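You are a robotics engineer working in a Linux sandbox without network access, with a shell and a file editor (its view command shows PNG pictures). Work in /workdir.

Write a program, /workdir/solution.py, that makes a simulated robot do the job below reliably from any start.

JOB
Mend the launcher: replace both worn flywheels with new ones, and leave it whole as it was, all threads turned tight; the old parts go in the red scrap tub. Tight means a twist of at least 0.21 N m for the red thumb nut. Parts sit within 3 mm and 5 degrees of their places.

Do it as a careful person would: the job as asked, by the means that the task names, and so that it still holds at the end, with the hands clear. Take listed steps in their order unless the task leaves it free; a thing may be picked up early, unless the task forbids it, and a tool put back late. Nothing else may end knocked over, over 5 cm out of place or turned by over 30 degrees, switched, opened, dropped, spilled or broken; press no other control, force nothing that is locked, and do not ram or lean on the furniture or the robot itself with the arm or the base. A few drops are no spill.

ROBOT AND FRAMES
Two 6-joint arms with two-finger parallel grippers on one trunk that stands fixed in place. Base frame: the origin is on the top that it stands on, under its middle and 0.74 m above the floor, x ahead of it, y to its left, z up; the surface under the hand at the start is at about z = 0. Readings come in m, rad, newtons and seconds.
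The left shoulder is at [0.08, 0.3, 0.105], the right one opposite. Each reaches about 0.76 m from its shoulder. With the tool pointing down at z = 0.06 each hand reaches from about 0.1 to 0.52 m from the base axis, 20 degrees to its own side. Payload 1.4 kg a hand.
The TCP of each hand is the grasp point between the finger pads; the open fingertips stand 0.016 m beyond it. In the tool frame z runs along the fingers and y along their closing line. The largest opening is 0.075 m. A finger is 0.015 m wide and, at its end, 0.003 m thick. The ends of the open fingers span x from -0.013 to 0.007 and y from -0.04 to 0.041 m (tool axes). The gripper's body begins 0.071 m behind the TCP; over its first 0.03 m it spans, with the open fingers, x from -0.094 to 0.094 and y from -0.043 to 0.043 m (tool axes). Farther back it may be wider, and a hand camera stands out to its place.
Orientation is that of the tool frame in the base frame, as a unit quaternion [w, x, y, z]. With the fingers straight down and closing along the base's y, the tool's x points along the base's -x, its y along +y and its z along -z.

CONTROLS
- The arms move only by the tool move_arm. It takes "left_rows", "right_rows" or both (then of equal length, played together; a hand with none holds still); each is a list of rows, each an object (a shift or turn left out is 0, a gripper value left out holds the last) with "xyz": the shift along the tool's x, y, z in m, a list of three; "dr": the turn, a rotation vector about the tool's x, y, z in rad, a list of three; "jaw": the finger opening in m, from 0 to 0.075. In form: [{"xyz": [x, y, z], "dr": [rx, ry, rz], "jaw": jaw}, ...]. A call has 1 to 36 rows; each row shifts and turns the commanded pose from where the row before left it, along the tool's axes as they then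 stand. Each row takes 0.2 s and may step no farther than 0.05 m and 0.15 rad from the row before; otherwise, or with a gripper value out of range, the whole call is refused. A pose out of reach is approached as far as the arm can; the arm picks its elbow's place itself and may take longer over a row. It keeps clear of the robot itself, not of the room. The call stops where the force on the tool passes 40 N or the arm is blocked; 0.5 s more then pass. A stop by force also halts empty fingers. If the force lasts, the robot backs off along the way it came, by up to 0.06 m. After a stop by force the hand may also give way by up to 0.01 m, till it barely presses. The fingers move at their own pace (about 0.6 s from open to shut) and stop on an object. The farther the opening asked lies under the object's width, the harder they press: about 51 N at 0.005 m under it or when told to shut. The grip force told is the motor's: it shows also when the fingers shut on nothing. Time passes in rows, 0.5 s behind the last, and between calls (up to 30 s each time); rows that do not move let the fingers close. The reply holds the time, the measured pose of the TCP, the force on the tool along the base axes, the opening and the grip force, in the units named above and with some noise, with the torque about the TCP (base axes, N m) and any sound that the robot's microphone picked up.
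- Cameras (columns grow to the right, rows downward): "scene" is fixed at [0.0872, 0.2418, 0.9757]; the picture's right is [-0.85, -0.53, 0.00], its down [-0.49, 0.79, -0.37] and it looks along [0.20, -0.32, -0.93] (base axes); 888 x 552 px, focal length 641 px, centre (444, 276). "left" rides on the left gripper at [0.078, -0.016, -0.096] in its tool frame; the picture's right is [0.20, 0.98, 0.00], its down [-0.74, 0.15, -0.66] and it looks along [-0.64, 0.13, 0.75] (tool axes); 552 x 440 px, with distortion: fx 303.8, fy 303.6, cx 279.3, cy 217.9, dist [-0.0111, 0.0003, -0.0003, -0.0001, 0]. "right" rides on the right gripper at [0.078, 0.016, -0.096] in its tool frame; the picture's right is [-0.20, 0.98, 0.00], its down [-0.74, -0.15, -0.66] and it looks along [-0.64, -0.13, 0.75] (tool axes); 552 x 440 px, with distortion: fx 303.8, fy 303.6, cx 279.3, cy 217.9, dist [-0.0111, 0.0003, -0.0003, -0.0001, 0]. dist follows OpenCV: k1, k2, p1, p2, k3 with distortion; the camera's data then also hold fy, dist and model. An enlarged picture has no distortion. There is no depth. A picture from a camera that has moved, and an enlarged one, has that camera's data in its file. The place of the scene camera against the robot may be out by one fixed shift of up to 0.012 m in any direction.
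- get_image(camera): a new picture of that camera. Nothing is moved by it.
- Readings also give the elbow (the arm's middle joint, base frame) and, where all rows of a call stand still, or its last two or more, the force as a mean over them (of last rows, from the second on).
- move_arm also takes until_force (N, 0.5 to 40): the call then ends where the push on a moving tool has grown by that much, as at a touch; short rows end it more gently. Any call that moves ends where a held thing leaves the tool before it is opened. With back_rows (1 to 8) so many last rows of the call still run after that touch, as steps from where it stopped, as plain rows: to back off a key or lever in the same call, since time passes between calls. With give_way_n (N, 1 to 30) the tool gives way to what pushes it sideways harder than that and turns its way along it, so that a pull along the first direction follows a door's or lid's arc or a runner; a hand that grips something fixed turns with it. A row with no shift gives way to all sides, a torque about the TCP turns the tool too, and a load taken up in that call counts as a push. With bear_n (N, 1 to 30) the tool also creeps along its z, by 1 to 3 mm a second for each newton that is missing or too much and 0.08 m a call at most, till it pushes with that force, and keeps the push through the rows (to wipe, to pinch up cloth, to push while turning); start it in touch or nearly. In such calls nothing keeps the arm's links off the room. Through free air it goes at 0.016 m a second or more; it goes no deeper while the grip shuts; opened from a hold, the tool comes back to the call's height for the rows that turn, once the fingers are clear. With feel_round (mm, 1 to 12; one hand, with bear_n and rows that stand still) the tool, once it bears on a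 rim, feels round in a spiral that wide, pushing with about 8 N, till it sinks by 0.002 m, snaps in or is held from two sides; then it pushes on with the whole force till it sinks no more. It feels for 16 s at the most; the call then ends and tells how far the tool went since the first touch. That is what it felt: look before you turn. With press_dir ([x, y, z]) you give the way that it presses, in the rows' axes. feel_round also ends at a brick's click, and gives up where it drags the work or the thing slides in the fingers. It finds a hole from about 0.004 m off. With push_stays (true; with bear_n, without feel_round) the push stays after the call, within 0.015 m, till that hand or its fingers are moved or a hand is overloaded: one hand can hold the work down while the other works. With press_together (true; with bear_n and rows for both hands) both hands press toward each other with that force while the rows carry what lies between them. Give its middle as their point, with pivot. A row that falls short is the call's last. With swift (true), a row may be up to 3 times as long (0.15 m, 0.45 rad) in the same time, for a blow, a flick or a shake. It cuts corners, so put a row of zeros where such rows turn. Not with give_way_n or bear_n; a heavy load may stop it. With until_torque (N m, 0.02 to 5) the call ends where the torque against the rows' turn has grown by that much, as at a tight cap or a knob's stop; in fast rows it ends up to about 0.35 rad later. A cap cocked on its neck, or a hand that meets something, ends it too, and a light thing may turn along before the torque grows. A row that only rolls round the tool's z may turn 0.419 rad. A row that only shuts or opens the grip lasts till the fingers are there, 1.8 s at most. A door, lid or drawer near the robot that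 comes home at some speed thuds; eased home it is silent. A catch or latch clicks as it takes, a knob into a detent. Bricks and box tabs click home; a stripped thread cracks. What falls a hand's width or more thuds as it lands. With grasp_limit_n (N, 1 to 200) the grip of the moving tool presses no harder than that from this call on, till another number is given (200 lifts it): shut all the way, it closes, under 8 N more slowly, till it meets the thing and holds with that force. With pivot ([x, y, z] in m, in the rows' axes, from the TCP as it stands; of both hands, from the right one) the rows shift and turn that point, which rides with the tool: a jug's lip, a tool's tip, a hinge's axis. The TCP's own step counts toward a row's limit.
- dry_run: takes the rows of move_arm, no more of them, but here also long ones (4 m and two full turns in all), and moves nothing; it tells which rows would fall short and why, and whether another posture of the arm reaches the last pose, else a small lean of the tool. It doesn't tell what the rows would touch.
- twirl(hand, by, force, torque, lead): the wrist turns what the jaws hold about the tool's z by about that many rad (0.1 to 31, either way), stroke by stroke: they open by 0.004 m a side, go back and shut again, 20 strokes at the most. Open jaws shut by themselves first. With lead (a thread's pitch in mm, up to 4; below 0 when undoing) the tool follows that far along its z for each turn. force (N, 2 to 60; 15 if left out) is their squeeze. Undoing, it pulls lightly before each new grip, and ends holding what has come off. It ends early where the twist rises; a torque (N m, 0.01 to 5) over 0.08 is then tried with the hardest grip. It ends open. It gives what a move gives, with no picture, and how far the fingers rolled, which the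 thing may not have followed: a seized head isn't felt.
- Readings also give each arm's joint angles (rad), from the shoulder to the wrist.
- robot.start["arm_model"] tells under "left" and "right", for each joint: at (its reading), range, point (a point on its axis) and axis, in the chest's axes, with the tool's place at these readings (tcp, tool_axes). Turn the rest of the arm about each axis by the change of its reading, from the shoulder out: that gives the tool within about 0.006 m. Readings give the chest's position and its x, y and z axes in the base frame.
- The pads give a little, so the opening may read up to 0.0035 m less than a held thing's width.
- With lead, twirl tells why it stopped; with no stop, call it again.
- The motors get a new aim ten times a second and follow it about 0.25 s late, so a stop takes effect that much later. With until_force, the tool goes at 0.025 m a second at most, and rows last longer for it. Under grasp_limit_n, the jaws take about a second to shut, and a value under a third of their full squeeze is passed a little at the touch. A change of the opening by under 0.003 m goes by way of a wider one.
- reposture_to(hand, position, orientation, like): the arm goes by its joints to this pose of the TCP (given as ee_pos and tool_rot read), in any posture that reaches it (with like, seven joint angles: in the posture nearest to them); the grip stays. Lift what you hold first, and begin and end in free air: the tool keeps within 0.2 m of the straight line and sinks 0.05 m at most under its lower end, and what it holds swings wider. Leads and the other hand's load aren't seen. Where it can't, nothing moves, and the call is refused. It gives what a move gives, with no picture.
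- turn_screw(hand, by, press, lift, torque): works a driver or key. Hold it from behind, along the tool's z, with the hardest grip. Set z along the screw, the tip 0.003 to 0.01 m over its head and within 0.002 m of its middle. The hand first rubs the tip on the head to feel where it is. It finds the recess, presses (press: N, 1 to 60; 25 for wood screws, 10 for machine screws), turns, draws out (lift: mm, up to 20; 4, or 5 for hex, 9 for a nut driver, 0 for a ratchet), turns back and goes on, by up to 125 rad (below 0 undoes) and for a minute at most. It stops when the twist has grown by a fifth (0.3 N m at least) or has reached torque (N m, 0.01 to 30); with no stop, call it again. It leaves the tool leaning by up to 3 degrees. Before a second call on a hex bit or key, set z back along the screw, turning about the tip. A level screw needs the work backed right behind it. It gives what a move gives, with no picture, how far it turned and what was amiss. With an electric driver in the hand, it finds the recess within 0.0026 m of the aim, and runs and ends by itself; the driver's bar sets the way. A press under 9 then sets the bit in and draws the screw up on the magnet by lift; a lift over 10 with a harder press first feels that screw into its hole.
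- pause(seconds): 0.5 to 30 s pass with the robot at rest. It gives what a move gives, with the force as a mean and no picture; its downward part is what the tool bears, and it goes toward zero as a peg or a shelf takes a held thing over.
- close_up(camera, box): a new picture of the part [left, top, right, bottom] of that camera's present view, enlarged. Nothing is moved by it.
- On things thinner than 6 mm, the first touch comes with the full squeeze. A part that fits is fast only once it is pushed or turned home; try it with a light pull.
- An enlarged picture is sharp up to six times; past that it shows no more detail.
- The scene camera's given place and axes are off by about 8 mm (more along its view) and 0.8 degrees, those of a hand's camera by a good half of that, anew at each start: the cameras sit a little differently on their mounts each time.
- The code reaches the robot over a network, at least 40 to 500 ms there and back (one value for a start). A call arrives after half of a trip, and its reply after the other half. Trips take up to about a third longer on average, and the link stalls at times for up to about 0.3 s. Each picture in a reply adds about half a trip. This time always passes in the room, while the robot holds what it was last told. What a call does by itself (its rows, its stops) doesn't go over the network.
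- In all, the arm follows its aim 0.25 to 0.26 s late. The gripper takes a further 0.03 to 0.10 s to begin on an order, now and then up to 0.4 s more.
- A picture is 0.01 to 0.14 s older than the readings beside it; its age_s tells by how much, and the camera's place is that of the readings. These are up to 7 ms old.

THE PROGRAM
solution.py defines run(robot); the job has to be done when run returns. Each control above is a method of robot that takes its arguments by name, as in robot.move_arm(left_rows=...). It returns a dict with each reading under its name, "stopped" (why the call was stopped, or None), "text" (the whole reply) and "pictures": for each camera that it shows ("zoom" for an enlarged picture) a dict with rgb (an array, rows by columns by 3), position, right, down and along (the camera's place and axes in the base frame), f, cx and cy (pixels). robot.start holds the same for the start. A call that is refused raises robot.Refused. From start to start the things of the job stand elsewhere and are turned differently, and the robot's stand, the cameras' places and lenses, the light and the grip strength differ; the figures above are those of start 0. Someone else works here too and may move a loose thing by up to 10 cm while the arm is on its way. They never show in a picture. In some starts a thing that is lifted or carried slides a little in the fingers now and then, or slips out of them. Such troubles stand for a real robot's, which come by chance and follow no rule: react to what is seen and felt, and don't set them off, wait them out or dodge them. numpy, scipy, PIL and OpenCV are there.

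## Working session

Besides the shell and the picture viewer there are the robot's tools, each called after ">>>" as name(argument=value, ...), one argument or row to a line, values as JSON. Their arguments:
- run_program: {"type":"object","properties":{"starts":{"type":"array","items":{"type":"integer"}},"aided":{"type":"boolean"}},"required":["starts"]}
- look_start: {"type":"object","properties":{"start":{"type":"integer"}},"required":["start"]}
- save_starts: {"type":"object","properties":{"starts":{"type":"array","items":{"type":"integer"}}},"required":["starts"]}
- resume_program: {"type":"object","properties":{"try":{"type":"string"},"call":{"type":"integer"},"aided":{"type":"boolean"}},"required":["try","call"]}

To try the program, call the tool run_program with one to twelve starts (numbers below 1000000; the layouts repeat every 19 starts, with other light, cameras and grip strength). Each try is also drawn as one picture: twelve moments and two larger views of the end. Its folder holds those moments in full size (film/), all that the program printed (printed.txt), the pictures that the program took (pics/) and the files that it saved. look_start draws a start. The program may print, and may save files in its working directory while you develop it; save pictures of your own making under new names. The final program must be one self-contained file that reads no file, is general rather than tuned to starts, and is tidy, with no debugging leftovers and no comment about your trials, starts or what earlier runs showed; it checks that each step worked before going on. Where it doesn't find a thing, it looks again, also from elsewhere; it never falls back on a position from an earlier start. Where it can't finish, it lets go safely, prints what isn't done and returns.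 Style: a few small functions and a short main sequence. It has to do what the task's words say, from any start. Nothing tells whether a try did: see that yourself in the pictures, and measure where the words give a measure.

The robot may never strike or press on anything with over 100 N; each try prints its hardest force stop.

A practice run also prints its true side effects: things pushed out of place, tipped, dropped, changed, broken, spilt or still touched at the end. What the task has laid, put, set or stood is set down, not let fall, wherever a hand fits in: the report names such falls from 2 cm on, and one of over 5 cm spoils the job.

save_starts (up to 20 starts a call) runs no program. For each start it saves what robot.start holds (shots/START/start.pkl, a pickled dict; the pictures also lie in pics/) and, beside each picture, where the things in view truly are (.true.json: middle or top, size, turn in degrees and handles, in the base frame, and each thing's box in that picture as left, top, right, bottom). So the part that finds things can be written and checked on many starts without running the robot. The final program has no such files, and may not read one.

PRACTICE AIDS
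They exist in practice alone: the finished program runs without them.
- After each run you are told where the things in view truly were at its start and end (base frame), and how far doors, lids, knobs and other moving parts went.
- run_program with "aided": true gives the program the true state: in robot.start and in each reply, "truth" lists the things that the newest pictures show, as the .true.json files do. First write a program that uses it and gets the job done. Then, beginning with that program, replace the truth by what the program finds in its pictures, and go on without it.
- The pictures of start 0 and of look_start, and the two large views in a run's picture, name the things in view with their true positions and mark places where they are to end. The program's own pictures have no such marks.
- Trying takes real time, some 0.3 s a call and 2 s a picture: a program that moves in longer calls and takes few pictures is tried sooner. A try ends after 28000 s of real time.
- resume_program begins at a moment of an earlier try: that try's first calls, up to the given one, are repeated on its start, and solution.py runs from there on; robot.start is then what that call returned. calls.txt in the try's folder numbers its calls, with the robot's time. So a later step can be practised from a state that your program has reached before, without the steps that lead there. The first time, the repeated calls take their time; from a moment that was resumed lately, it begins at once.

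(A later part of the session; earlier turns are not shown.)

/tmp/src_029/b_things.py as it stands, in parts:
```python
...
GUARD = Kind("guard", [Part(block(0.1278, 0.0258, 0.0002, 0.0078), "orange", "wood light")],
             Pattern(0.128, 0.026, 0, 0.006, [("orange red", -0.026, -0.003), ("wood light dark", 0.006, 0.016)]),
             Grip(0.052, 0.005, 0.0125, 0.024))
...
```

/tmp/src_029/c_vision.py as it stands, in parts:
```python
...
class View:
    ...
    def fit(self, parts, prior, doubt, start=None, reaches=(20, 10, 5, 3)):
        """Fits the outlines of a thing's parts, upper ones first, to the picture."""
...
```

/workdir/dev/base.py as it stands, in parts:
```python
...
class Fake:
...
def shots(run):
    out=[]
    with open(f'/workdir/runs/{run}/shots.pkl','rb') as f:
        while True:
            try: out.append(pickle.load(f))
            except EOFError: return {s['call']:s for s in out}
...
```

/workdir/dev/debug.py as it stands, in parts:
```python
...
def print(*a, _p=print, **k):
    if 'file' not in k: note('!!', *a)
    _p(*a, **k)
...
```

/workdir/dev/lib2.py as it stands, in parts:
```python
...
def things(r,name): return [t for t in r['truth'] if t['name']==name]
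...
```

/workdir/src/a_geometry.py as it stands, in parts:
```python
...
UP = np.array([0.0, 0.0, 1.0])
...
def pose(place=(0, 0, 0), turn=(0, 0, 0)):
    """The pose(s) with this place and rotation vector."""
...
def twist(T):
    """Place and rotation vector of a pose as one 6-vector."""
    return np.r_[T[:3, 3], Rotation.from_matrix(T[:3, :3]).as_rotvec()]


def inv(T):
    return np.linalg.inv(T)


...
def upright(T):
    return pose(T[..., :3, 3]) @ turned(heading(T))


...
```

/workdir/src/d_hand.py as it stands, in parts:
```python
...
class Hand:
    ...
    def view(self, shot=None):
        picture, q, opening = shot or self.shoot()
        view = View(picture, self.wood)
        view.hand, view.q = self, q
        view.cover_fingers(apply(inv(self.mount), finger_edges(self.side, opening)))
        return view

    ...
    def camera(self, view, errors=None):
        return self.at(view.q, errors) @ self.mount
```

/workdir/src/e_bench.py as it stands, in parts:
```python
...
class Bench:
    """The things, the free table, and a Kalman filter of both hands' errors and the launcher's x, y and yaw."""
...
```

>>> run_program(
  starts=[29,20,22,23,26,28,30,31,32,35,36,38],
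  aided=true,
)

```text
start 29: the program ran to its end; ended at 1108 s after 622 calls; force stops 0; side effects: none; picture: runs/032_start29/film.png
truly, at the start (base frame, m): launcher base middle [0.227, -0.011, 0.062], turned -108.0 degrees; wheel guard middle [0.227, -0.011, 0.104], turned -108.0 degrees; new flywheel middle [0.414, -0.063, 0.01], turned -63.0 degrees; new flywheel middle [0.203, 0.217, 0.01], turned 124.0 degrees; red thumb nut middle [0.26, 0.093, 0.115], turned -108.0 degrees; red thumb nut middle [0.193, -0.116, 0.115], turned -108.0 degrees; worn flywheel middle [0.242, 0.037, 0.069], turned -108.0 degrees; worn flywheel middle [0.211, -0.06, 0.069], turned -108.0 degrees; red scrap tub top [0.332, -0.245, 0.004], turned -90.0 degrees; scrap tub middle [0.332, -0.245, 0.018], turned -90.0 degrees; drum gear middle [0.422, -0.405, 0.018], turned -79.0 degrees; double gear middle [0.337, -0.415, 0.01], turned -73.0 degrees; double gear middle [0.412, -0.495, 0.01], turned -56.0 degrees; axle block middle [0.252, -0.465, 0.011], turned -90.0 degrees; launcher leaflet middle [0.599, -0.12, 0.133], turned -97.0 degrees; bearing bridge middle [0.402, -0.7, 0.016], turned -90.0 degrees
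truly, at the end (base frame, m): launcher base middle [0.228, -0.012, 0.062], turned -107.0 degrees; wheel guard middle [0.388, 0.103, 0.004], turned -45.0 degrees; new flywheel middle [0.232, -0.109, 0.039], turned -144.0 degrees; new flywheel middle [0.203, 0.217, 0.01], turned 124.0 degrees; red thumb nut middle [0.162, 0.153, 0.007], turned -89.0 degrees; red thumb nut middle [0.313, -0.123, 0.007], turned -12.0 degrees; worn flywheel middle [0.363, -0.245, 0.014], turned -66.0 degrees; worn flywheel middle [0.298, -0.245, 0.014], turned 168.0 degrees; red scrap tub top [0.332, -0.245, 0.004], turned -90.0 degrees; steel axle middle [0.252, -0.45, 0.035], turned -90.0 degrees; steel axle middle [0.252, -0.48, 0.035], turned -90.0 degrees; steel axle middle [0.252, -0.42, 0.035], turned -90.0 degrees; steel axle middle [0.252, -0.51, 0.035], turned -90.0 degrees; axle block middle [0.252, -0.465, 0.011], turned -90.0 degrees; crank pinion middle [0.332, -0.5, 0.028], turned -90.0 degrees; double gear middle [0.337, -0.415, 0.01], turned -73.0 degrees
Trying again: induced drop.
Trying again: the new flywheel is not where it was.
Trying again: the new flywheel is not where it was.
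Trying again: the new flywheel is not where it was.
Trying again: the new flywheel is not where it was.
Trying again: the new flywheel is not where it was.
Trying again: the new flywheel is not where it was.
Trying again: the new flywheel is not where it was.
Stopping: every attempt with the new flywheel failed. Not done: fit on (new flywheel), fit on (new flywheel), fit on (guard), tighten (thumb nut), tighten (thumb nut)

start 20: the program ran to its end; ended at 1105 s after 470 calls; force stops 0; side effects: none; picture: runs/032_start20/film.png
truly, at the start (base frame, m): launcher base middle [0.406, 0.108, 0.062], turned -98.0 degrees; wheel guard middle [0.406, 0.108, 0.104], turned -98.0 degrees; new flywheel middle [0.276, 0.355, 0.01], turned 54.0 degrees; new flywheel middle [0.379, 0.312, 0.01], turned 33.0 degrees; red thumb nut middle [0.422, 0.217, 0.115], turned -98.0 degrees; red thumb nut middle [0.39, -0.001, 0.115], turned -98.0 degrees; worn flywheel middle [0.413, 0.158, 0.069], turned -98.0 degrees; worn flywheel middle [0.398, 0.058, 0.069], turned -98.0 degrees; red scrap tub top [0.332, -0.145, 0.004], turned -90.0 degrees; drum gear middle [0.422, -0.305, 0.018], turned -79.0 degrees; double gear middle [0.337, -0.315, 0.01], turned -73.0 degrees; double gear middle [0.412, -0.395, 0.01], turned -56.0 degrees; crank pinion middle [0.332, -0.4, 0.028], turned -90.0 degrees; scrap tub middle [0.332, -0.145, 0.018], turned -90.0 degrees; bearing bridge middle [0.402, -0.6, 0.016], turned -90.0 degrees; bridge rest middle [0.402, -0.6, 0.006], turned -90.0 degrees
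truly, at the end (base frame, m): launcher base middle [0.405, 0.108, 0.062], turned -98.0 degrees; wheel guard middle [0.317, 0.059, 0.011], turned -97.0 degrees; new flywheel middle [0.276, 0.355, 0.01], turned 54.0 degrees; new flywheel middle [0.379, 0.312, 0.01], turned 33.0 degrees; red thumb nut middle [0.313, 0.231, 0.007], turned 22.0 degrees; red thumb nut middle [0.27, 0.027, 0.007], turned -86.0 degrees; worn flywheel middle [0.412, 0.159, 0.069], turned -98.0 degrees; worn flywheel middle [0.398, 0.058, 0.069], turned -98.0 degrees; red scrap tub top [0.332, -0.145, 0.004], turned -90.0 degrees; steel axle middle [0.252, -0.41, 0.035], turned -90.0 degrees; steel axle middle [0.252, -0.38, 0.035], turned -90.0 degrees; axle block middle [0.252, -0.365, 0.011], turned -90.0 degrees; crank pinion middle [0.332, -0.4, 0.028], turned -90.0 degrees; double gear middle [0.337, -0.315, 0.01], turned -73.0 degrees; double gear middle [0.412, -0.395, 0.01], turned -56.0 degrees; bearing bridge middle [0.402, -0.6, 0.016], turned -90.0 degrees
Trying again: induced drop.
Trying again: no hand can take the guard there.
Trying again: no hand can take the guard there.
Trying again: no hand can take the guard there.
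Trying again: no hand can take the guard there.
Trying again: no hand can take the guard there.
Trying again: no hand can take the guard there.
Trying again: no hand can take the guard there.
Stopping: every attempt with the guard failed. Not done: set aside (guard), scrap (worn flywheel), scrap (worn flywheel), fit on (new flywheel), fit on (new flywheel), fit on (guard), tighten (thumb nut), tighten (thumb nut)

start 22: the program ran to its end; ended at 1439 s after 633 calls; force stops 0; side effects: none; picture: runs/032_start22/film.png
truly, at the start (base frame, m): launcher base middle [0.382, -0.302, 0.062], turned -82.0 degrees; wheel guard middle [0.382, -0.302, 0.104], turned -82.0 degrees; new flywheel middle [0.196, -0.118, 0.01], turned -171.0 degrees; new flywheel middle [0.424, -0.047, 0.01], turned 70.0 degrees; red thumb nut middle [0.366, -0.193, 0.115], turned -82.0 degrees; red thumb nut middle [0.398, -0.411, 0.115], turned -82.0 degrees; worn flywheel middle [0.375, -0.252, 0.069], turned -82.0 degrees; worn flywheel middle [0.39, -0.353, 0.069], turned -82.0 degrees; red scrap tub top [0.332, -0.545, 0.004], turned -90.0 degrees; launcher leaflet middle [0.601, -0.247, 0.133], turned -93.0 degrees; scrap tub middle [0.332, -0.545, 0.018], turned -90.0 degrees; double gear middle [0.337, -0.715, 0.01], turned -73.0 degrees
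truly, at the end (base frame, m): launcher base middle [0.383, -0.303, 0.062], turned -82.0 degrees; wheel guard middle [0.383, -0.303, 0.104], turned -82.0 degrees; new flywheel middle [0.391, -0.353, 0.069], turned -15.0 degrees; new flywheel middle [0.376, -0.252, 0.069], turned 39.0 degrees; red thumb nut middle [0.367, -0.194, 0.115], turned -59.0 degrees; red thumb nut middle [0.399, -0.411, 0.115], turned -10.0 degrees; worn flywheel middle [0.297, -0.544, 0.014], turned -50.0 degrees; worn flywheel middle [0.37, -0.547, 0.014], turned -180.0 degrees; red scrap tub top [0.332, -0.545, 0.004], turned -90.0 degrees; scrap tub middle [0.332, -0.545, 0.018], turned -90.0 degrees; steel axle middle [0.252, -0.72, 0.035], turned -90.0 degrees; steel axle middle [0.252, -0.75, 0.035], turned -90.0 degrees; double gear middle [0.337, -0.715, 0.01], turned -73.0 degrees; axle block middle [0.252, -0.765, 0.011], turned -90.0 degrees; steel axle middle [0.252, -0.78, 0.035], turned -90.0 degrees; drum gear middle [0.422, -0.705, 0.018], turned -79.0 degrees
Trying again: induced drop.
Trying again: induced drop.
Trying again: induced drop.
The launcher is mended.

start 23: the program ran to its end; ended at 823 s after 388 calls; force stops 0; side effects: none; picture: runs/032_start23/film.png
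truly, at the start (base frame, m): launcher base middle [0.226, 0.075, 0.062], turned -87.0 degrees; wheel guard middle [0.226, 0.075, 0.104], turned -87.0 degrees; new flywheel middle [0.364, -0.034, 0.01], turned 74.0 degrees; new flywheel middle [0.361, 0.072, 0.01], turned -40.0 degrees; red thumb nut middle [0.221, 0.185, 0.115], turned -87.0 degrees; red thumb nut middle [0.231, -0.035, 0.115], turned -87.0 degrees; worn flywheel middle [0.224, 0.126, 0.069], turned -87.0 degrees; worn flywheel middle [0.228, 0.024, 0.069], turned -87.0 degrees; red scrap tub top [0.282, -0.195, 0.004], turned -90.0 degrees; drum gear middle [0.372, -0.355, 0.018], turned -79.0 degrees; double gear middle [0.287, -0.365, 0.01], turned -73.0 degrees; scrap tub middle [0.282, -0.195, 0.018], turned -90.0 degrees; double gear middle [0.362, -0.445, 0.01], turned -56.0 degrees; steel axle middle [0.202, -0.43, 0.035], turned -90.0 degrees; axle block middle [0.202, -0.415, 0.011], turned -90.0 degrees; steel axle middle [0.202, -0.46, 0.035], turned -90.0 degrees
truly, at the end (base frame, m): launcher base middle [0.228, 0.075, 0.062], turned -87.0 degrees; wheel guard middle [0.228, 0.075, 0.104], turned -87.0 degrees; new flywheel middle [0.364, -0.034, 0.01], turned 74.0 degrees; new flywheel middle [0.361, 0.072, 0.01], turned -40.0 degrees; red thumb nut middle [0.222, 0.185, 0.115], turned -87.0 degrees; red thumb nut middle [0.195, 0.035, 0.02], turned -27.0 degrees; worn flywheel middle [0.225, 0.126, 0.069], turned -87.0 degrees; worn flywheel middle [0.23, 0.024, 0.069], turned -87.0 degrees; red scrap tub top [0.282, -0.195, 0.004], turned -90.0 degrees; steel axle middle [0.202, -0.46, 0.035], turned -90.0 degrees; steel axle middle [0.202, -0.43, 0.035], turned -90.0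 degrees; steel axle middle [0.202, -0.4, 0.035], turned -90.0 degrees; steel axle middle [0.202, -0.37, 0.035], turned -90.0 degrees; axle block middle [0.202, -0.415, 0.011], turned -90.0 degrees; crank pinion middle [0.282, -0.45, 0.028], turned -90.0 degrees; double gear middle [0.287, -0.365, 0.01], turned -73.0 degrees
Trying again: induced drop.
Trying again: no hand can take the thumb nut there.
Trying again: no hand can take the thumb nut there.
Trying again: no hand can take the thumb nut there.
Trying again: no hand can take the thumb nut there.
Trying again: no hand can take the thumb nut there.
Trying again: no hand can take the thumb nut there.
Trying again: no hand can take the thumb nut there.
Stopping: every attempt with the thumb nut failed. Not done: set aside (thumb nut), set aside (thumb nut), set aside (guard), scrap (worn flywheel), scrap (worn flywheel), fit on (new flywheel), fit on (new flywheel), fit on (guard), tighten (thumb nut), tighten (thumb nut)

start 26: the program ran to its end; ended at 1571 s after 653 calls; force stops 0; side effects: none; picture: runs/032_start26/film.png
truly, at the start (base frame, m): launcher base middle [0.235, -0.004, 0.062], turned -104.0 degrees; wheel guard middle [0.235, -0.004, 0.104], turned -104.0 degrees; new flywheel middle [0.386, -0.027, 0.01], turned 179.0 degrees; new flywheel middle [0.31, 0.218, 0.01], turned -174.0 degrees; red thumb nut middle [0.262, 0.102, 0.115], turned -104.0 degrees; red thumb nut middle [0.207, -0.111, 0.115], turned -104.0 degrees; worn flywheel middle [0.247, 0.045, 0.069], turned -104.0 degrees; worn flywheel middle [0.222, -0.054, 0.069], turned -104.0 degrees; red scrap tub top [0.332, -0.245, 0.004], turned -90.0 degrees; scrap tub middle [0.332, -0.245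, 0.018], turned -90.0 degrees; drum gear middle [0.422, -0.405, 0.018], turned -79.0 degrees; double gear middle [0.337, -0.415, 0.01], turned -73.0 degrees; steel axle middle [0.252, -0.42, 0.035], turned -90.0 degrees; steel axle middle [0.252, -0.45, 0.035], turned -90.0 degrees; double gear middle [0.412, -0.495, 0.01], turned -56.0 degrees; crank pinion middle [0.332, -0.5, 0.028], turned -90.0 degrees
truly, at the end (base frame, m): launcher base middle [0.235, -0.004, 0.062], turned -105.0 degrees; wheel guard middle [0.235, -0.004, 0.104], turned -105.0 degrees; new flywheel middle [0.222, -0.053, 0.069], turned 1.0 degrees; new flywheel middle [0.248, 0.045, 0.069], turned 92.0 degrees; red thumb nut middle [0.264, 0.102, 0.115], turned -107.0 degrees; red thumb nut middle [0.207, -0.11, 0.115], turned -76.0 degrees; worn flywheel middle [0.364, -0.243, 0.014], turned -155.0 degrees; worn flywheel middle [0.293, -0.246, 0.014], turned 131.0 degrees; red scrap tub top [0.332, -0.245, 0.004], turned -90.0 degrees; steel axle middle [0.252, -0.45, 0.035], turned -90.0 degrees; steel axle middle [0.252, -0.48, 0.035], turned -90.0 degrees; steel axle middle [0.252, -0.42, 0.035], turned -90.0 degrees; steel axle middle [0.252, -0.51, 0.035], turned -90.0 degrees; axle block middle [0.252, -0.465, 0.011], turned -90.0 degrees; crank pinion middle [0.332, -0.5, 0.028], turned -90.0 degrees; double gear middle [0.337, -0.415, 0.01], turned -73.0 degrees
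Trying again: induced drop.
Trying again: induced drop.
Trying again: induced drop.
Trying again: induced drop.
The launcher is mended.

start 28: the program ran to its end; ended at 1525 s after 734 calls; force stops 0; side effects: none; picture: runs/032_start28/film.png
truly, at the start (base frame, m): launcher base middle [0.262, 0.085, 0.062], turned -58.0 degrees; wheel guard middle [0.262, 0.085, 0.104], turned -58.0 degrees; new flywheel middle [0.425, 0.238, 0.01], turned -1.0 degrees; new flywheel middle [0.437, 0.358, 0.01], turned -97.0 degrees; red thumb nut middle [0.204, 0.178, 0.115], turned -58.0 degrees; red thumb nut middle [0.32, -0.008, 0.115], turned -58.0 degrees; worn flywheel middle [0.235, 0.128, 0.069], turned -58.0 degrees; worn flywheel middle [0.289, 0.042, 0.069], turned -58.0 degrees; red scrap tub top [0.332, -0.145, 0.004], turned -90.0 degrees; drum gear middle [0.422, -0.305, 0.018], turned -79.0 degrees; double gear middle [0.337, -0.315, 0.01], turned -73.0 degrees; double gear middle [0.412, -0.395, 0.01], turned -56.0 degrees; crank pinion middle [0.332, -0.4, 0.028], turned -90.0 degrees; steel axle middle [0.252, -0.32, 0.035], turned -90.0 degrees; steel axle middle [0.252, -0.35, 0.035], turned -90.0 degrees; steel axle middle [0.252, -0.38, 0.035], turned -90.0 degrees
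truly, at the end (base frame, m): launcher base middle [0.255, 0.08, 0.062], turned -61.0 degrees; wheel guard middle [0.255, 0.08, 0.104], turned -61.0 degrees; new flywheel middle [0.23, 0.125, 0.069], turned -107.0 degrees; red thumb nut middle [0.202, 0.177, 0.115], turned 21.0 degrees; worn flywheel middle [0.366, -0.143, 0.014], turned 164.0 degrees; worn flywheel middle [0.29, -0.146, 0.014], turned 130.0 degrees; red scrap tub top [0.332, -0.145, 0.004], turned -90.0 degrees; steel axle middle [0.252, -0.41, 0.035], turned -90.0 degrees; steel axle middle [0.252, -0.38, 0.035], turned -90.0 degrees; axle block middle [0.252, -0.365, 0.011], turned -90.0 degrees; steel axle middle [0.252, -0.32, 0.035], turned -90.0 degrees; crank pinion middle [0.332, -0.4, 0.028], turned -90.0 degrees; double gear middle [0.337, -0.315, 0.01], turned -73.0 degrees; double gear middle [0.412, -0.395, 0.01], turned -56.0 degrees; bearing bridge middle [0.402, -0.6, 0.016], turned -90.0 degrees; bridge rest middle [0.402, -0.6, 0.006], turned -90.0 degrees
Trying again: induced drop.
Trying again: the new flywheel is still moving.
Trying again: the new flywheel has moved.
Trying again: induced drop.
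Trying again: the left hand was stopped (stopped in row 8 (left hand): the held thing left the tool; the commanded pose is now the measured one).
Trying again: induced drop.
The launcher is mended.

start 30: the program ran to its end; ended at 1029 s after 504 calls; force stops 0; side effects: none; picture: runs/032_start30/film.png
truly, at the start (base frame, m): launcher base middle [0.373, 0.072, 0.062], turned -73.0 degrees; wheel guard middle [0.373, 0.072, 0.104], turned -73.0 degrees; new flywheel middle [0.283, 0.308, 0.01], turned 115.0 degrees; new flywheel middle [0.449, 0.279, 0.01], turned 156.0 degrees; red thumb nut middle [0.341, 0.178, 0.115], turned -73.0 degrees; red thumb nut middle [0.405, -0.033, 0.115], turned -73.0 degrees; worn flywheel middle [0.359, 0.121, 0.069], turned -73.0 degrees; worn flywheel middle [0.388, 0.024, 0.069], turned -73.0 degrees; red scrap tub top [0.332, -0.145, 0.004], turned -90.0 degrees; drum gear middle [0.422, -0.305, 0.018], turned -79.0 degrees; double gear middle [0.337, -0.315, 0.01], turned -73.0 degrees; double gear middle [0.412, -0.395, 0.01], turned -56.0 degrees; crank pinion middle [0.332, -0.4, 0.028], turned -90.0 degrees; scrap tub middle [0.332, -0.145, 0.018], turned -90.0 degrees; bearing bridge middle [0.402, -0.6, 0.016], turned -90.0 degrees; bridge rest middle [0.402, -0.6, 0.006], turned -90.0 degrees
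truly, at the end (base frame, m): launcher base middle [0.375, 0.072, 0.062], turned -74.0 degrees; wheel guard middle [0.375, 0.072, 0.104], turned -74.0 degrees; new flywheel middle [0.283, 0.308, 0.01], turned 115.0 degrees; new flywheel middle [0.449, 0.279, 0.01], turned 156.0 degrees; red thumb nut middle [0.329, 0.168, 0.115], turned 110.0 degrees; red thumb nut middle [0.273, -0.022, 0.007], turned -44.0 degrees; worn flywheel middle [0.361, 0.121, 0.069], turned -74.0 degrees; worn flywheel middle [0.389, 0.023, 0.069], turned -74.0 degrees; red scrap tub top [0.332, -0.145, 0.004], turned -90.0 degrees; steel axle middle [0.252, -0.41, 0.035], turned -90.0 degrees; steel axle middle [0.252, -0.38, 0.035], turned -90.0 degrees; axle block middle [0.252, -0.365, 0.011], turned -90.0 degrees; crank pinion middle [0.332, -0.4, 0.028], turned -90.0 degrees; double gear middle [0.337, -0.315, 0.01], turned -73.0 degrees; double gear middle [0.412, -0.395, 0.01], turned -56.0 degrees; bearing bridge middle [0.402, -0.6, 0.016], turned -90.0 degrees
Trying again: induced drop.
Trying again: induced drop.
Trying again: no hand can take the thumb nut there.
Trying again: no hand can take the thumb nut there.
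Trying again: no hand can take the thumb nut there.
Trying again: no hand can take the thumb nut there.
Trying again: no hand can take the thumb nut there.
Trying again: no hand can take the thumb nut there.
Trying again: no hand can take the thumb nut there.
Stopping: every attempt with the thumb nut failed. Not done: set aside (thumb nut), set aside (guard), scrap (worn flywheel), scrap (worn flywheel), fit on (new flywheel), fit on (new flywheel), fit on (guard), tighten (thumb nut), tighten (thumb nut)

start 31: the program ran to its end; ended at 1174 s after 580 calls; force stops 0; side effects: none; picture: runs/032_start31/film.png
truly, at the start (base frame, m): launcher base middle [0.3, -0.076, 0.062], turned -31.0 degrees; wheel guard middle [0.3, -0.076, 0.104], turned -31.0 degrees; new flywheel middle [0.158, 0.156, 0.01], turned -126.0 degrees; new flywheel middle [0.401, 0.118, 0.01], turned 122.0 degrees; red thumb nut middle [0.205, -0.019, 0.115], turned -31.0 degrees; red thumb nut middle [0.394, -0.132, 0.115], turned -31.0 degrees; worn flywheel middle [0.344, -0.102, 0.069], turned -31.0 degrees; red scrap tub top [0.332, -0.345, 0.004], turned -90.0 degrees; scrap tub middle [0.332, -0.345, 0.018], turned -90.0 degrees; launcher leaflet middle [0.574, -0.221, 0.133], turned -88.0 degrees; drum gear middle [0.422, -0.505, 0.018], turned -79.0 degrees; double gear middle [0.337, -0.515, 0.01], turned -73.0 degrees; steel axle middle [0.252, -0.52, 0.035], turned -90.0 degrees; steel axle middle [0.252, -0.55, 0.035], turned -90.0 degrees; double gear middle [0.412, -0.595, 0.01], turned -56.0 degrees; axle block middle [0.252, -0.565, 0.011], turned -90.0 degrees
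truly, at the end (base frame, m): launcher base middle [0.3, -0.076, 0.062], turned -31.0 degrees; wheel guard middle [0.317, 0.053, 0.004], turned -29.0 degrees; new flywheel middle [0.255, -0.047, 0.098], turned -162.0 degrees; new flywheel middle [0.343, -0.102, 0.069], turned 95.0 degrees; red thumb nut middle [0.143, -0.123, 0.007], turned -55.0 degrees; red thumb nut middle [0.344, -0.222, 0.007], turned 53.0 degrees; worn flywheel middle [0.364, -0.345, 0.014], turned -64.0 degrees; worn flywheel middle [0.299, -0.348, 0.014], turned 48.0 degrees; red scrap tub top [0.332, -0.345, 0.004], turned -90.0 degrees; steel axle middle [0.252, -0.52, 0.035], turned -90.0 degrees; steel axle middle [0.252, -0.55, 0.035], turned -90.0 degrees; steel axle middle [0.252, -0.58, 0.035], turned -90.0 degrees; axle block middle [0.252, -0.565, 0.011], turned -90.0 degrees; steel axle middle [0.252, -0.61, 0.035], turned -90.0 degrees; double gear middle [0.337, -0.515, 0.01], turned -73.0 degrees; scrap tub middle [0.332, -0.345, 0.018], turned -90.0 degrees
Trying again: induced drop.
Trying again: induced drop.
Trying again: the new flywheel is not where it was.
Trying again: the new flywheel is not where it was.
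Trying again: the new flywheel is not where it was.
Trying again: the new flywheel has moved.
Trying again: the new flywheel is still moving.
Trying again: the new flywheel is still moving.
Trying again: the new flywheel is still moving.
Stopping: every attempt with the new flywheel failed. Not done: fit on (new flywheel), fit on (guard), tighten (thumb nut), tighten (thumb nut)

start 32: the program ran to its end; ended at 1586 s after 883 calls; force stops 0; side effects: none; picture: runs/032_start32/film.png
truly, at the start (base frame, m): launcher base middle [0.337, 0.088, 0.062], turned -65.0 degrees; wheel guard middle [0.337, 0.088, 0.104], turned -65.0 degrees; new flywheel middle [0.262, 0.382, 0.01], turned -124.0 degrees; new flywheel middle [0.319, 0.297, 0.01], turned 101.0 degrees; red thumb nut middle [0.289, 0.188, 0.115], turned -65.0 degrees; red thumb nut middle [0.384, -0.011, 0.115], turned -65.0 degrees; worn flywheel middle [0.315, 0.134, 0.069], turned -65.0 degrees; worn flywheel middle [0.359, 0.042, 0.069], turned -65.0 degrees; red scrap tub top [0.332, -0.145, 0.004], turned -90.0 degrees; drum gear middle [0.422, -0.305, 0.018], turned -79.0 degrees; double gear middle [0.337, -0.315, 0.01], turned -73.0 degrees; double gear middle [0.412, -0.395, 0.01], turned -56.0 degrees; crank pinion middle [0.332, -0.4, 0.028], turned -90.0 degrees; steel axle middle [0.252, -0.32, 0.035], turned -90.0 degrees; steel axle middle [0.252, -0.35, 0.035], turned -90.0 degrees; axle block middle [0.252, -0.365, 0.011], turned -90.0 degrees
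truly, at the end (base frame, m): launcher base middle [0.335, 0.087, 0.062], turned -64.0 degrees; wheel guard middle [0.174, 0.1, 0.004], turned -91.0 degrees; new flywheel middle [0.445, 0.17, 0.026], turned -60.0 degrees; new flywheel middle [0.319, 0.297, 0.01], turned 101.0 degrees; red thumb nut middle [0.253, 0.298, 0.007], turned 151.0 degrees; red thumb nut middle [0.273, -0.028, 0.007], turned 115.0 degrees; worn flywheel middle [0.363, -0.143, 0.014], turned 171.0 degrees; worn flywheel middle [0.287, -0.138, 0.014], turned 47.0 degrees; steel axle middle [0.252, -0.41, 0.035], turned -90.0 degrees; steel axle middle [0.252, -0.38, 0.035], turned -90.0 degrees; steel axle middle [0.252, -0.35, 0.035], turned -90.0 degrees; axle block middle [0.252, -0.365, 0.011], turned -90.0 degrees; steel axle middle [0.252, -0.32, 0.035], turned -90.0 degrees; crank pinion middle [0.332, -0.4, 0.028], turned -90.0 degrees; double gear middle [0.337, -0.315, 0.01], turned -73.0 degrees; double gear middle [0.412, -0.395, 0.01], turned -56.0 degrees
Trying again: induced drop.
Trying again: the new flywheel is not where it was.
Trying again: the new flywheel is not where it was.
Trying again: the new flywheel is not where it was.
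Trying again: the new flywheel is not where it was.
Stopping: the new flywheel is not to be found. Not done: fit on (new flywheel), fit on (new flywheel), fit on (guard), tighten (thumb nut), tighten (thumb nut)

start 35: the program ran to its end; ended at 1291 s after 701 calls; force stops 0; side effects: bl worn0 was dropped, not set down; picture: runs/032_start35/film.png
truly, at the start (base frame, m): launcher base middle [0.247, 0.086, 0.062], turned -72.0 degrees; wheel guard middle [0.247, 0.086, 0.104], turned -72.0 degrees; new flywheel middle [0.412, 0.009, 0.01], turned 46.0 degrees; new flywheel middle [0.249, 0.29, 0.01], turned 53.0 degrees; red thumb nut middle [0.213, 0.191, 0.115], turned -72.0 degrees; red thumb nut middle [0.282, -0.018, 0.115], turned -72.0 degrees; worn flywheel middle [0.231, 0.135, 0.069], turned -72.0 degrees; worn flywheel middle [0.263, 0.038, 0.069], turned -72.0 degrees; drum gear middle [0.422, -0.305, 0.018], turned -79.0 degrees; double gear middle [0.337, -0.315, 0.01], turned -73.0 degrees; double gear middle [0.412, -0.395, 0.01], turned -56.0 degrees; crank pinion middle [0.332, -0.4, 0.028], turned -90.0 degrees; steel axle middle [0.252, -0.32, 0.035], turned -90.0 degrees; steel axle middle [0.252, -0.35, 0.035], turned -90.0 degrees; steel axle middle [0.252, -0.38, 0.035], turned -90.0 degrees; axle block middle [0.252, -0.365, 0.011], turned -90.0 degrees
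truly, at the end (base frame, m): launcher base middle [0.248, 0.088, 0.062], turned -71.0 degrees; wheel guard middle [0.415, 0.276, 0.004], turned 60.0 degrees; new flywheel middle [0.412, 0.009, 0.01], turned 46.0 degrees; new flywheel middle [0.249, 0.29, 0.01], turned 53.0 degrees; red thumb nut middle [0.314, 0.252, 0.007], turned -28.0 degrees; red thumb nut middle [0.165, -0.026, 0.007], turned 58.0 degrees; worn flywheel middle [0.317, -0.033, 0.021], turned -155.0 degrees; worn flywheel middle [0.299, -0.143, 0.014], turned 171.0 degrees; red scrap tub top [0.332, -0.145, 0.004], turned -90.0 degrees; steel axle middle [0.252, -0.41, 0.035], turned -90.0 degrees; steel axle middle [0.252, -0.38, 0.035], turned -90.0 degrees; steel axle middle [0.252, -0.35, 0.035], turned -90.0 degrees; axle block middle [0.252, -0.365, 0.011], turned -90.0 degrees; steel axle middle [0.252, -0.32, 0.035], turned -90.0 degrees; crank pinion middle [0.332, -0.4, 0.028], turned -90.0 degrees; double gear middle [0.337, -0.315, 0.01], turned -73.0 degrees
Trying again: induced drop.
Trying again: induced drop.
Trying again: the guard has moved.
Trying again: induced drop.
Trying again: the worn flywheel is not where it was.
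Trying again: the worn flywheel is not where it was.
Trying again: no hand can take the worn flywheel there.
Trying again: no hand can take the worn flywheel there.
Stopping: the worn flywheel is not to be found. Not done: scrap (worn flywheel), fit on (new flywheel), fit on (new flywheel), fit on (guard), tighten (thumb nut), tighten (thumb nut)

start 36: the program ran to its end; ended at 1107 s after 506 calls; force stops 0; side effects: none; picture: runs/032_start36/film.png
truly, at the start (base frame, m): launcher base middle [0.383, 0.064, 0.062], turned -94.0 degrees; wheel guard middle [0.383, 0.064, 0.104], turned -94.0 degrees; new flywheel middle [0.452, 0.342, 0.01], turned -74.0 degrees; new flywheel middle [0.243, 0.06, 0.01], turned -153.0 degrees; red thumb nut middle [0.39, 0.173, 0.115], turned -94.0 degrees; red thumb nut middle [0.376, -0.046, 0.115], turned -94.0 degrees; worn flywheel middle [0.386, 0.115, 0.069], turned -94.0 degrees; worn flywheel middle [0.38, 0.013, 0.069], turned -94.0 degrees; drum gear middle [0.422, -0.305, 0.018], turned -79.0 degrees; double gear middle [0.337, -0.315, 0.01], turned -73.0 degrees; double gear middle [0.412, -0.395, 0.01], turned -56.0 degrees; crank pinion middle [0.332, -0.4, 0.028], turned -90.0 degrees; steel axle middle [0.252, -0.32, 0.035], turned -90.0 degrees; steel axle middle [0.252, -0.35, 0.035], turned -90.0 degrees; steel axle middle [0.252, -0.38, 0.035], turned -90.0 degrees; axle block middle [0.252, -0.365, 0.011], turned -90.0 degrees
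truly, at the end (base frame, m): launcher base middle [0.383, 0.064, 0.062], turned -94.0 degrees; wheel guard middle [0.382, 0.063, 0.104], turned -94.0 degrees; new flywheel middle [0.386, 0.115, 0.069], turned 114.0 degrees; new flywheel middle [0.379, 0.013, 0.069], turned -68.0 degrees; red thumb nut middle [0.389, 0.173, 0.115], turned -45.0 degrees; red thumb nut middle [0.376, -0.046, 0.115], turned -38.0 degrees; worn flywheel middle [0.298, -0.145, 0.014], turned 169.0 degrees; steel axle middle [0.252, -0.41, 0.035], turned -90.0 degrees; steel axle middle [0.252, -0.38, 0.035], turned -90.0 degrees; axle block middle [0.252, -0.365, 0.011], turned -90.0 degrees; crank pinion middle [0.332, -0.4, 0.028], turned -90.0 degrees; double gear middle [0.337, -0.315, 0.01], turned -73.0 degrees; double gear middle [0.412, -0.395, 0.01], turned -56.0 degrees; bearing bridge middle [0.402, -0.6, 0.016], turned -90.0 degrees; bridge rest middle [0.402, -0.6, 0.006], turned -90.0 degrees; drum gear middle [0.422, -0.305, 0.018], turned -79.0 degrees
Trying again: induced drop.
The launcher is mended.

start 38: the program ran to its end; ended at 1367 s after 632 calls; force stops 0; side effects: none; picture: runs/032_start38/film.png
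truly, at the start (base frame, m): launcher base middle [0.213, 0.09, 0.062], turned -98.0 degrees; wheel guard middle [0.213, 0.09, 0.104], turned -98.0 degrees; new flywheel middle [0.403, -0.105, 0.01], turned -115.0 degrees; new flywheel middle [0.414, 0.004, 0.01], turned -38.0 degrees; red thumb nut middle [0.228, 0.199, 0.115], turned -98.0 degrees; red thumb nut middle [0.198, -0.019, 0.115], turned -98.0 degrees; worn flywheel middle [0.22, 0.14, 0.069], turned -98.0 degrees; worn flywheel middle [0.206, 0.039, 0.069], turned -98.0 degrees; red scrap tub top [0.332, -0.245, 0.004], turned -90.0 degrees; scrap tub middle [0.332, -0.245, 0.018], turned -90.0 degrees; drum gear middle [0.422, -0.405, 0.018], turned -79.0 degrees; double gear middle [0.337, -0.415, 0.01], turned -73.0 degrees; double gear middle [0.412, -0.495, 0.01], turned -56.0 degrees; launcher leaflet middle [0.63, -0.108, 0.133], turned -89.0 degrees; bearing bridge middle [0.402, -0.7, 0.016], turned -90.0 degrees; bridge rest middle [0.402, -0.7, 0.006], turned -90.0 degrees
truly, at the end (base frame, m): launcher base middle [0.213, 0.09, 0.062], turned -98.0 degrees; wheel guard middle [0.344, 0.073, 0.004], turned -105.0 degrees; new flywheel middle [0.403, -0.105, 0.01], turned -115.0 degrees; new flywheel middle [0.414, 0.004, 0.01], turned -38.0 degrees; red thumb nut middle [0.243, 0.298, 0.007], turned -46.0 degrees; red thumb nut middle [0.195, -0.128, 0.007], turned -50.0 degrees; worn flywheel middle [0.22, 0.14, 0.069], turned -98.0 degrees; worn flywheel middle [0.205, 0.039, 0.097], turned -92.0 degrees; red scrap tub top [0.332, -0.245, 0.004], turned -90.0 degrees; steel axle middle [0.252, -0.45, 0.035], turned -90.0 degrees; steel axle middle [0.252, -0.48, 0.035], turned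 -90.0 degrees; steel axle middle [0.252, -0.42, 0.035], turned -90.0 degrees; steel axle middle [0.252, -0.51, 0.035], turned -90.0 degrees; axle block middle [0.252, -0.465, 0.011], turned -90.0 degrees; crank pinion middle [0.332, -0.5, 0.028], turned -90.0 degrees; double gear middle [0.337, -0.415, 0.01], turned -73.0 degrees
Trying again: induced drop.
Trying again: induced drop.
Trying again: the worn flywheel is not where it was.
Trying again: the worn flywheel is not where it was.
Trying again: the worn flywheel is not where it was.
Trying again: the worn flywheel is not where it was.
Trying again: the worn flywheel is not where it was.
Trying again: the worn flywheel is not where it was.
Trying again: the worn flywheel is not where it was.
Stopping: every attempt with the worn flywheel failed. Not done: scrap (worn flywheel), scrap (worn flywheel), fit on (new flywheel), fit on (new flywheel), fit on (guard), tighten (thumb nut), tighten (thumb nut)
```

```bash
cd /workdir; for r in 29 20 22 23 26 28 30 31 32 35 36 38; do echo == $r; grep -E 'DROP|FIND' runs/032_start$r/notes.txt | python3 -c "
import sys,re
k=0
for l in sys.stdin:
    l=re.sub(r'\s+',' ',l.replace('array','').replace('!! ','').replace('flywheel','').replace('.]',']').replace('. ',' ').replace('.,',','))
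    k = 0 if 'DROP' in l else k+1
    if k<3: print(l[:190])"; done; grep -B8 'left the tool' runs/032_start28/notes.txt | grep -v reply | cut -c1-150
```

```text
== 29
[237 497] DROP new from [242 -50 149] <launc [228 -12 62] -107.0 0> <new f [ 232 -109 39] -144.0 90> <new f [203 217 10] 124.0 0> 
[280 557] FIND new True (([213, 188, 18]), 11, 0, None) 
[334 645] FIND new True (([215, 179, 20]), 0, 0, None) 
== 20
[187 505] DROP guard from [394 98 166] <launc [405 108 62] -98.0 0> <wheel [317 59 11] -97.0 17> 
[230 572] FIND guard True (([319, 58, 5]), 83, 0, None) 
[270 660] FIND guard True (([320, 58, 6]), 83, 0, None) 
== 22
[110 274] DROP thumb nut from [ 392 -415 189] <launc [ 383 -303 62] -81.0 0> <red t [ 366 -194 115] -81.0 0> <red t [ 292 -442 7] -35.0 0> 
[153 345] FIND thumb nut True (([ 293, -443, -1]), 0, 0, None) 
[235 545] DROP guard from [ 383 -304 168] <launc [ 383 -302 62] -82.0 0> <wheel [ 383 -303 104] -82.0 0> 
[278 618] FIND guard True (([ 386, -305, 99]), 97, 0, None) 
[290 669] DROP guard from [ 384 -303 157] <launc [ 383 -302 62] -82.0 0> <wheel [ 382 -302 104] -82.0 0> 
[333 742] FIND guard True (([ 386, -305, 98]), 97, 0, None) 
== 23
[105 290] DROP thumb nut from [152 -91 210] <launc [228 75 62] -87.0 0> <red t [222 185 115] -87.0 0> <red t [195 35 20] -27.0 180> 
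[148 366] FIND thumb nut True (([198, 39, 1]), 0, 0, None) 
[188 441] FIND thumb nut True (([198, 39, 1]), 0, 0, None) 
== 26
[161 440] DROP guard from [236 -5 169] <launc [235 -4 62] -104.0 0> <wheel [235 -5 104] -104.0 0> 
[205 523] FIND guard True (([235, -5, 98]), 76, 0, None) 
[253 657] DROP worn from [282 -31 148] <launc [235 -4 62] -104.0 0> <worn [283 -30 55] -114.0 0> <worn [ 293 -247 14] 131.0 0> 
[296 735] FIND worn True (([283, -30, 42]), 0, 0, None) 
[372 896] DROP guard from [245 302 50] <launc [235 -4 62] -104.0 0> <wheel [249 302 4] -106.0 0> 
[415 976] FIND guard True (([248, 305, -4]), 75, 0, None) 
[436 1045] DROP guard from [234 -9 148] <launc [235 -4 62] -104.0 0> <wheel [235 -4 104] -105.0 0> 
[480 1128] FIND guard True (([235, -4, 97]), 76, 0, None) 
== 28
[197 468] DROP guard from [393 150 24] <launc [260 84 62] -58.0 0> <wheel [384 148 4] -60.0 0> 
[240 533] FIND guard True (([392, 152, -5]), 120, 0, None) 
[352 741] DROP new from [410 342 94] <launc [260 84 62] -58.0 0> <new f [402 337 10] -6.0 0> <new f [233 127 69] -104.0 0> 
[395 807] FIND new True (([410, 342, -4]), -177, 0, None) 
[471 933] FIND guard True (([391, 155, -4]), 121, 0, None) 
[517 1033] DROP thumb nut from [329 -10 146] <launc [260 84 62] -58.0 0> <red t [318 -9 123] 87.0 0> 
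[560 1096] FIND thumb nut True (([321, -13, 119]), 0, 0, None) 
== 30
[116 318] DROP thumb nut from [292 -26 35] <launc [374 71 62] -73.0 0> <red t [342 177 115] -73.0 0> <red t [298 -29 7] -31.0 0> 
[159 388] FIND thumb nut True (([296, -31, -0]), 0, 0, None) 
[221 538] DROP thumb nut from [325 168 189] <launc [375 72 62] -74.0 0> <red t [329 168 115] 110.0 0> <red t [273 -22 7] -44.0 0> 
[264 607] FIND thumb nut True (([332, 164, 101]), 0, 0, None) 
[304 679] FIND thumb nut True (([332, 164, 102]), 0, 0, None) 
== 31
[156 424] DROP thumb nut from [209 -30 227] <launc [300 -75 62] -31.0 0> <red t [206 -18 122] 61.0 0> <red t [ 344 -222 7] 53.0 0> 
[200 497] FIND thumb nut True (([208, -23, 109]), 148, 0, 'launcher') 
[332 762] DROP new from [258 -53 118] <launc [300 -76 62] -31.0 0> <new f [255 -47 98] -162.0 16> <new f [ 343 -102 69] 95.0 0> 
[375 831] FIND new True (([261, -87, 61]), 0, 0, None) 
[429 923] FIND new True (([260, -85, 61]), 0, 0, None) 
== 32
[224 535] DROP new from [308 141 136] <launc [335 87 62] -64.0 0> <new f [445 170 26] -60.0 90> <new f [319 297 10] 101.0 0> 
[267 602] FIND new False (([308, 141, 0]), -107, 0, None) 
[307 665] FIND new False (([308, 141, 0]), -107, 0, None) 
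== 35
[192 438] DROP guard from [397 201 84] <launc [248 88 62] -71.0 0> <wheel [390 200 4] -91.0 0> 
[235 501] FIND guard True (([396, 202, -3]), 89, 0, None) 
[253 555] DROP guard from [396 200 38] <launc [248 88 62] -71.0 0> <wheel [390 199 4] -90.0 0> 
[296 617] FIND guard True (([395, 201, -3]), 90, 0, None) 
[350 744] DROP worn from [322 -31 167] <launc [248 88 62] -71.0 0> <worn [317 -33 21] -155.0 28> <worn [ 299 -143 14] 171.0 0> 
[393 806] FIND worn True (([327, -24, 1]), 0, 0, None) 
[447 892] FIND worn True (([327, -23, 0]), 0, 0, None) 
== 36
[175 443] DROP guard from [249 200 167] <launc [383 64 62] -94.0 0> <wheel [253 199 4] -132.0 0> 
[218 499] FIND guard True (([250, 200, -2]), 48, 0, None) 
== 38
[174 482] DROP guard from [217 90 190] <launc [213 90 62] -98.0 0> <wheel [342 73 4] -99.0 0> 
[217 562] FIND guard True (([343, 76, -2]), 81, 0, None) 
[251 661] DROP worn from [208 41 149] <launc [213 90 62] -98.0 0> <worn [220 140 69] -98.0 0> <worn [205 39 97] -92.0 12> 
[294 739] FIND worn True (([207, 33, 80]), 0, 0, None) 
[348 839] FIND worn True (([207, 35, 80]), 0, 0, None) 
[423 861]       l 5 at [393.8 151.8  39.6] miss [-0.5  0.9 -1.4] [0.1 0.1 0. ] f [ 0.2 -0.1  0.5] m 0.02 w 69.9 g 0.0
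[424 861]     locate guard l424 168/168,168/168 sd=2.0 at [394.15 151.34  -1.46] yaw 120.3 d=[ 0.31 -0.32 -0.16]
[425 864]       l 5 at [393.4 152.1  16.1] miss [-0.2  0.7  0. ] [ 0.1 -0.   0. ] f [-0.2  0.7  0.1] m 0.0 w 69.9 g 0.2
[426 865]       l 1 at [393.1 152.3  15. ] miss [0. 0. 0.] [0. 0. 0.] f [-1.2  0.6  0.7] m 0.0 w 51.3 g 57.9
[427 866]       l 2 at [391.6 153.1  42.9] miss [ 1.6 -0.4 10.3] [-0.4 -0.9  0. ] f [ 1.9 -2.  -2.3] m 0.03 w 51.3 g 57.9
[427 866]   pick done <wheel 383 150 31 y-60 t1>
[427 866]   mount
[427 866]   slide_on
[428 868] !! Trying again: the left hand was stopped (stopped in row 8 (left hand): the held thing left the tool; the commanded pose is now the measur
```

```bash
cd /workdir && cat dev/base.py | head -40; cat dev/v5.py | head -30
```

```text
import pickle,sys,time,glob
for f in sorted(glob.glob('/workdir/src/*.py')): exec(compile(open(f).read(),f,'exec'))
np.set_printoptions(precision=3,suppress=True,linewidth=200)
def draw(view,T,parts,im=None):
    if im is None:
        im=view.image.astype(np.uint8);im[view.hidden>0]=im[view.hidden>0]//2+np.uint8([0,0,50])
    hidden=view.hidden.copy()
    for p in parts:
        e,u,n=view.outline(apply(T,p.points),hidden);view.cover(hidden,apply(T,p.points))
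        ok=np.zeros(len(u),bool)
        if p.inside and len(u):
            w,ok=view.borders(p,u,n,3);ok&=np.linalg.norm(w-u,axis=1)<1.2
        for a,o in zip(u,ok): cv2.circle(im,tuple(np.rint(a*16).astype(int).tolist()),12,((0,255,255) if o else (255,255,0)) if p.inside else (0,0,255),-1,cv2.LINE_AA,4)
    return im
class Fake:
    def __init__(s,n): s.start=pickle.load(open(f'/workdir/shots/{n%19}/start.pkl','rb'))
def grid(ims,cols,path='/tmp/a.png'):
    ims=list(ims)
    while len(ims)%cols: ims.append(ims[0]*0)
    cv2.imwrite(path,np.vstack([np.hstack(ims[i:i+cols]) for i in range(0,len(ims),cols)])[...,::-1])
def shots(run):
    out=[]
    with open(f'/workdir/runs/{run}/shots.pkl','rb') as f:
        while True:
            try: out.append(pickle.load(f))
            except EOFError: return {s['call']:s for s in out}
PAL=dict(orange=(255,150,0),red=(220,0,0),green=(0,200,0),wood=(150,110,60),light=(255,255,255),dark=(30,30,90))
def classes(view):
    im=np.zeros(view.image.shape,np.uint8)
    for k,c in PAL.items():
        if k in view.colours: im[view.colours[k]]=c
    return im
exec(open('/workdir/dev/base.py').read())
out=[];R=[]
for run in sys.argv[1:]:
    S=shots(run); B=Bench(Fake(int(run.split('start')[1])))
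    for c,s in S.items():
        if s['load']!='worn flywheel': continue
        H=B.hands[s['side']=='right']; H.errors=s['errors']; H.mount=s['mount']; H.wood=s['wood']
        for t in s['truth']:
            if t['name']=='scrap tub':
                p=np.array(t['centre'])-0.018*UP
                v=H.view(s['shot']); cam=H.camera(v); v.cover(v.hidden,apply(inv(s['hold']@H.mount),WORN.parts[-1].points),8)
                T=inv(cam)@pose(p,np.radians(t['yaw']+90)*UP); row=[]
                for i,o in (('red orange dark','wood'),('red orange dark','wood light'),('red','wood light'),('red orange','wood light dark'),('red','wood light dark orange')):
                    parts=[TUB.parts[0]._replace(inside=i,outside=o)]
                    f=v.fit(parts,T,spread(0.02,0.02,0.004,0.012,0.012,0.15)); row.append(f.good/max(1,f.shown))
                    if len(row)==1: out.append((row[0],np.hstack([draw(v,f.pose,parts)[:260],classes(v)[:260]])))
                R.append(row)
print(np.array(R).T.round(2),np.mean(R,0)); out.sort(key=lambda o:o[0]); grid([o[1] for o in out[:3]],1)
```

```bash
cd /workdir && cat > dev/v6.py <<'E'
exec(open('/workdir/dev/base.py').read())
def load(run, n):
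    B=Bench(Fake(int(run.split('start')[1]))); st=pickle.load(open(f'/workdir/runs/{run}/state_{n:02d}.pkl','rb'))
    B.state[:],B.doubt,B.bare=st['state'],st['doubt'],st['bare']
    for h,(m,w) in zip(B.hands,st['hands']): h.mount,h.wood=m,w
    for t,(p,s,l,o) in zip(B.things,st['things']): t.place,t.seat,t.lost,t.on=p,s,l,(B.things[o] if o else None)
    return B
def tilt(T): return np.degrees(np.arccos(min(1,T[2,2])))
if __name__=='__main__':
  for run,n,c0,c1,p,yaw in (('032_start20',3,187,230,(319,58,5),83),('032_start36',3,175,218,(250,200,-2),48),('032_start38',3,174,217,(343,76,-2),81),('032_start22',3,235,278,(386,-305,99),97)):
    B=load(run,n);S=shots(run);print(run)
    P=pose(np.array(p)/1000,np.radians(yaw)*UP)
    for c,s in S.items():
        if c0<c<=c1:
            H=B.hands[s['side']=='right'];v=H.view(s['shot']);cam=H.camera(v);T=inv(cam)@P
            f=v.fit(GUARD.parts,T,B.LOOSE);a=v.fit(GUARD.parts,T,B.ASKEW,reaches=(30,30,20,20,10,5,3))
            if f.shown>20:
                Q=cam@a.pose; sd=np.sqrt(np.diag(inv(inv(B.ASKEW)+0.3*a.weight)))
                print(c,f'{f.good}/{f.shown} t{tilt(cam@f.pose):.0f} | {a.good}/{a.shown}',(Q[:3,3]*1000).round(),np.degrees(twist(inv(upright(Q))@Q)[3:5]).round(1),'sd',np.degrees(sd[3:5]).round(1))
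E
python3 dev/v6.py
```

```text
032_start20
199 50/73 t1 | 51/72 [322.  59.   4.] [-7.6 -0.4] sd [8.7 5.8]
201 116/139 t1 | 117/138 [326.  53.   4.] [-11.   -0.2] sd [9.  2.2]
203 108/128 t1 | 110/130 [324.  53.   7.] [-9.1 -0. ] sd [9.9 1.7]
205 97/113 t0 | 101/114 [321.  52.   8.] [-16.9   0.5] sd [9.1 1.9]
207 88/118 t0 | 88/116 [324.  53.   6.] [-15.2   1.2] sd [6.8 1.2]
209 55/71 t0 | 54/71 [324.  51.   2.] [-12.9   0.3] sd [7.4 4.5]
221 56/73 t1 | 57/73 [317.  51.   8.] [-5.3  0.7] sd [7.4 4.5]
223 50/70 t0 | 55/69 [322.  60.   4.] [-16.    0.1] sd [7.1 6. ]
225 90/115 t0 | 103/115 [320.  58.   6.] [-16.1  -0.2] sd [4.2 0.6]
227 34/57 t0 | 39/57 [323.  57.   8.] [-15.3   0. ] sd [6.8 0.9]
229 22/35 t0 | 24/34 [319.  55.   2.] [-6.3 -0.3] sd [20.6  3.7]
032_start36
185 51/51 t0 | 50/50 [247. 203.  -1.] [-1.6  0.5] sd [9.1 5. ]
187 58/79 t0 | 72/78 [257. 200. -11.] [0.3 0.1] sd [7.  4.9]
189 106/107 t0 | 106/106 [254. 200.  -5.] [-0.6  0.1] sd [6.2 2. ]
191 96/96 t0 | 96/96 [251. 198.  -2.] [-0.3 -0.2] sd [ 5.1 10.1]
193 29/29 t0 | 29/29 [251. 198.  -2.] [-0.4  0.2] sd [ 5.9 14.5]
195 97/97 t0 | 97/97 [250. 194.  -8.] [-1.5 -1.6] sd [4.  2.6]
197 143/146 t0 | 143/146 [251. 200.  -2.] [-1.2  0.1] sd [1.6 1.2]
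211 69/70 t0 | 69/70 [249. 200.   0.] [0.8 0.2] sd [3.7 2.9]
213 62/78 t0 | 69/78 [251. 200.   2.] [0.7 0.2] sd [3.1 1.7]
215 62/69 t0 | 59/69 [253. 195.   2.] [0.4 0.1] sd [2.6 1.3]
032_start38
186 86/87 t0 | 86/87 [344.  75.  -2.] [-0.3 -0.5] sd [4.8 2.3]
188 149/149 t0 | 149/149 [342.  73.   0.] [ 0.1 -0. ] sd [1.  1.4]
190 133/138 t0 | 136/138 [342.  73.  -0.] [0.2 0.3] sd [1.4 1.5]
192 104/104 t0 | 105/105 [346.  64. -10.] [0.5 0.4] sd [4.2 2.4]
194 95/130 t0 | 97/131 [340.  78.   8.] [ 8.  -3.4] sd [3.1 1.8]
196 48/71 t0 | 68/71 [347.  70.  -4.] [5.8 0.5] sd [3.8 1.5]
208 70/74 t0 | 67/74 [342.  74.  -3.] [1.5 0.5] sd [4.6 3.5]
210 61/67 t0 | 60/67 [346.  78.  -3.] [ 6.8 -0.1] sd [5.1 3.3]
212 98/108 t0 | 99/108 [344.  77.  -3.] [-0.  -0.3] sd [3.8 0.6]
214 47/48 t0 | 46/47 [345.  79.  -6.] [ 0.4 -0.6] sd [4.  1.2]
216 40/52 t0 | 40/57 [345.  77.  -8.] [0.7 0.2] sd [4.9 7.1]
032_start22
263 49/79 t0 | 49/79 [ 388. -307.   91.] [-1.6  1.6] sd [5.1 4.1]
265 59/77 t0 | 60/79 [ 384. -304.   98.] [1.1 0.4] sd [3.1 1.8]
267 110/139 t1 | 113/139 [ 394. -298.   92.] [-2.1  1.1] sd [1.1 1.1]
269 64/82 t0 | 63/82 [ 385. -303.   98.] [ 0.4 -0.3] sd [3.9 1.6]
271 57/77 t0 | 52/76 [ 384. -303.   98.] [ 0.7 -1.3] sd [4.2 1.5]
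275 60/68 t0 | 60/68 [ 385. -306.  100.] [ 0.6 -0.5] sd [6.8 3.6]
277 120/175 t0 | 117/175 [ 385. -304.   99.] [0.5 0.4] sd [1.  1.2]
```

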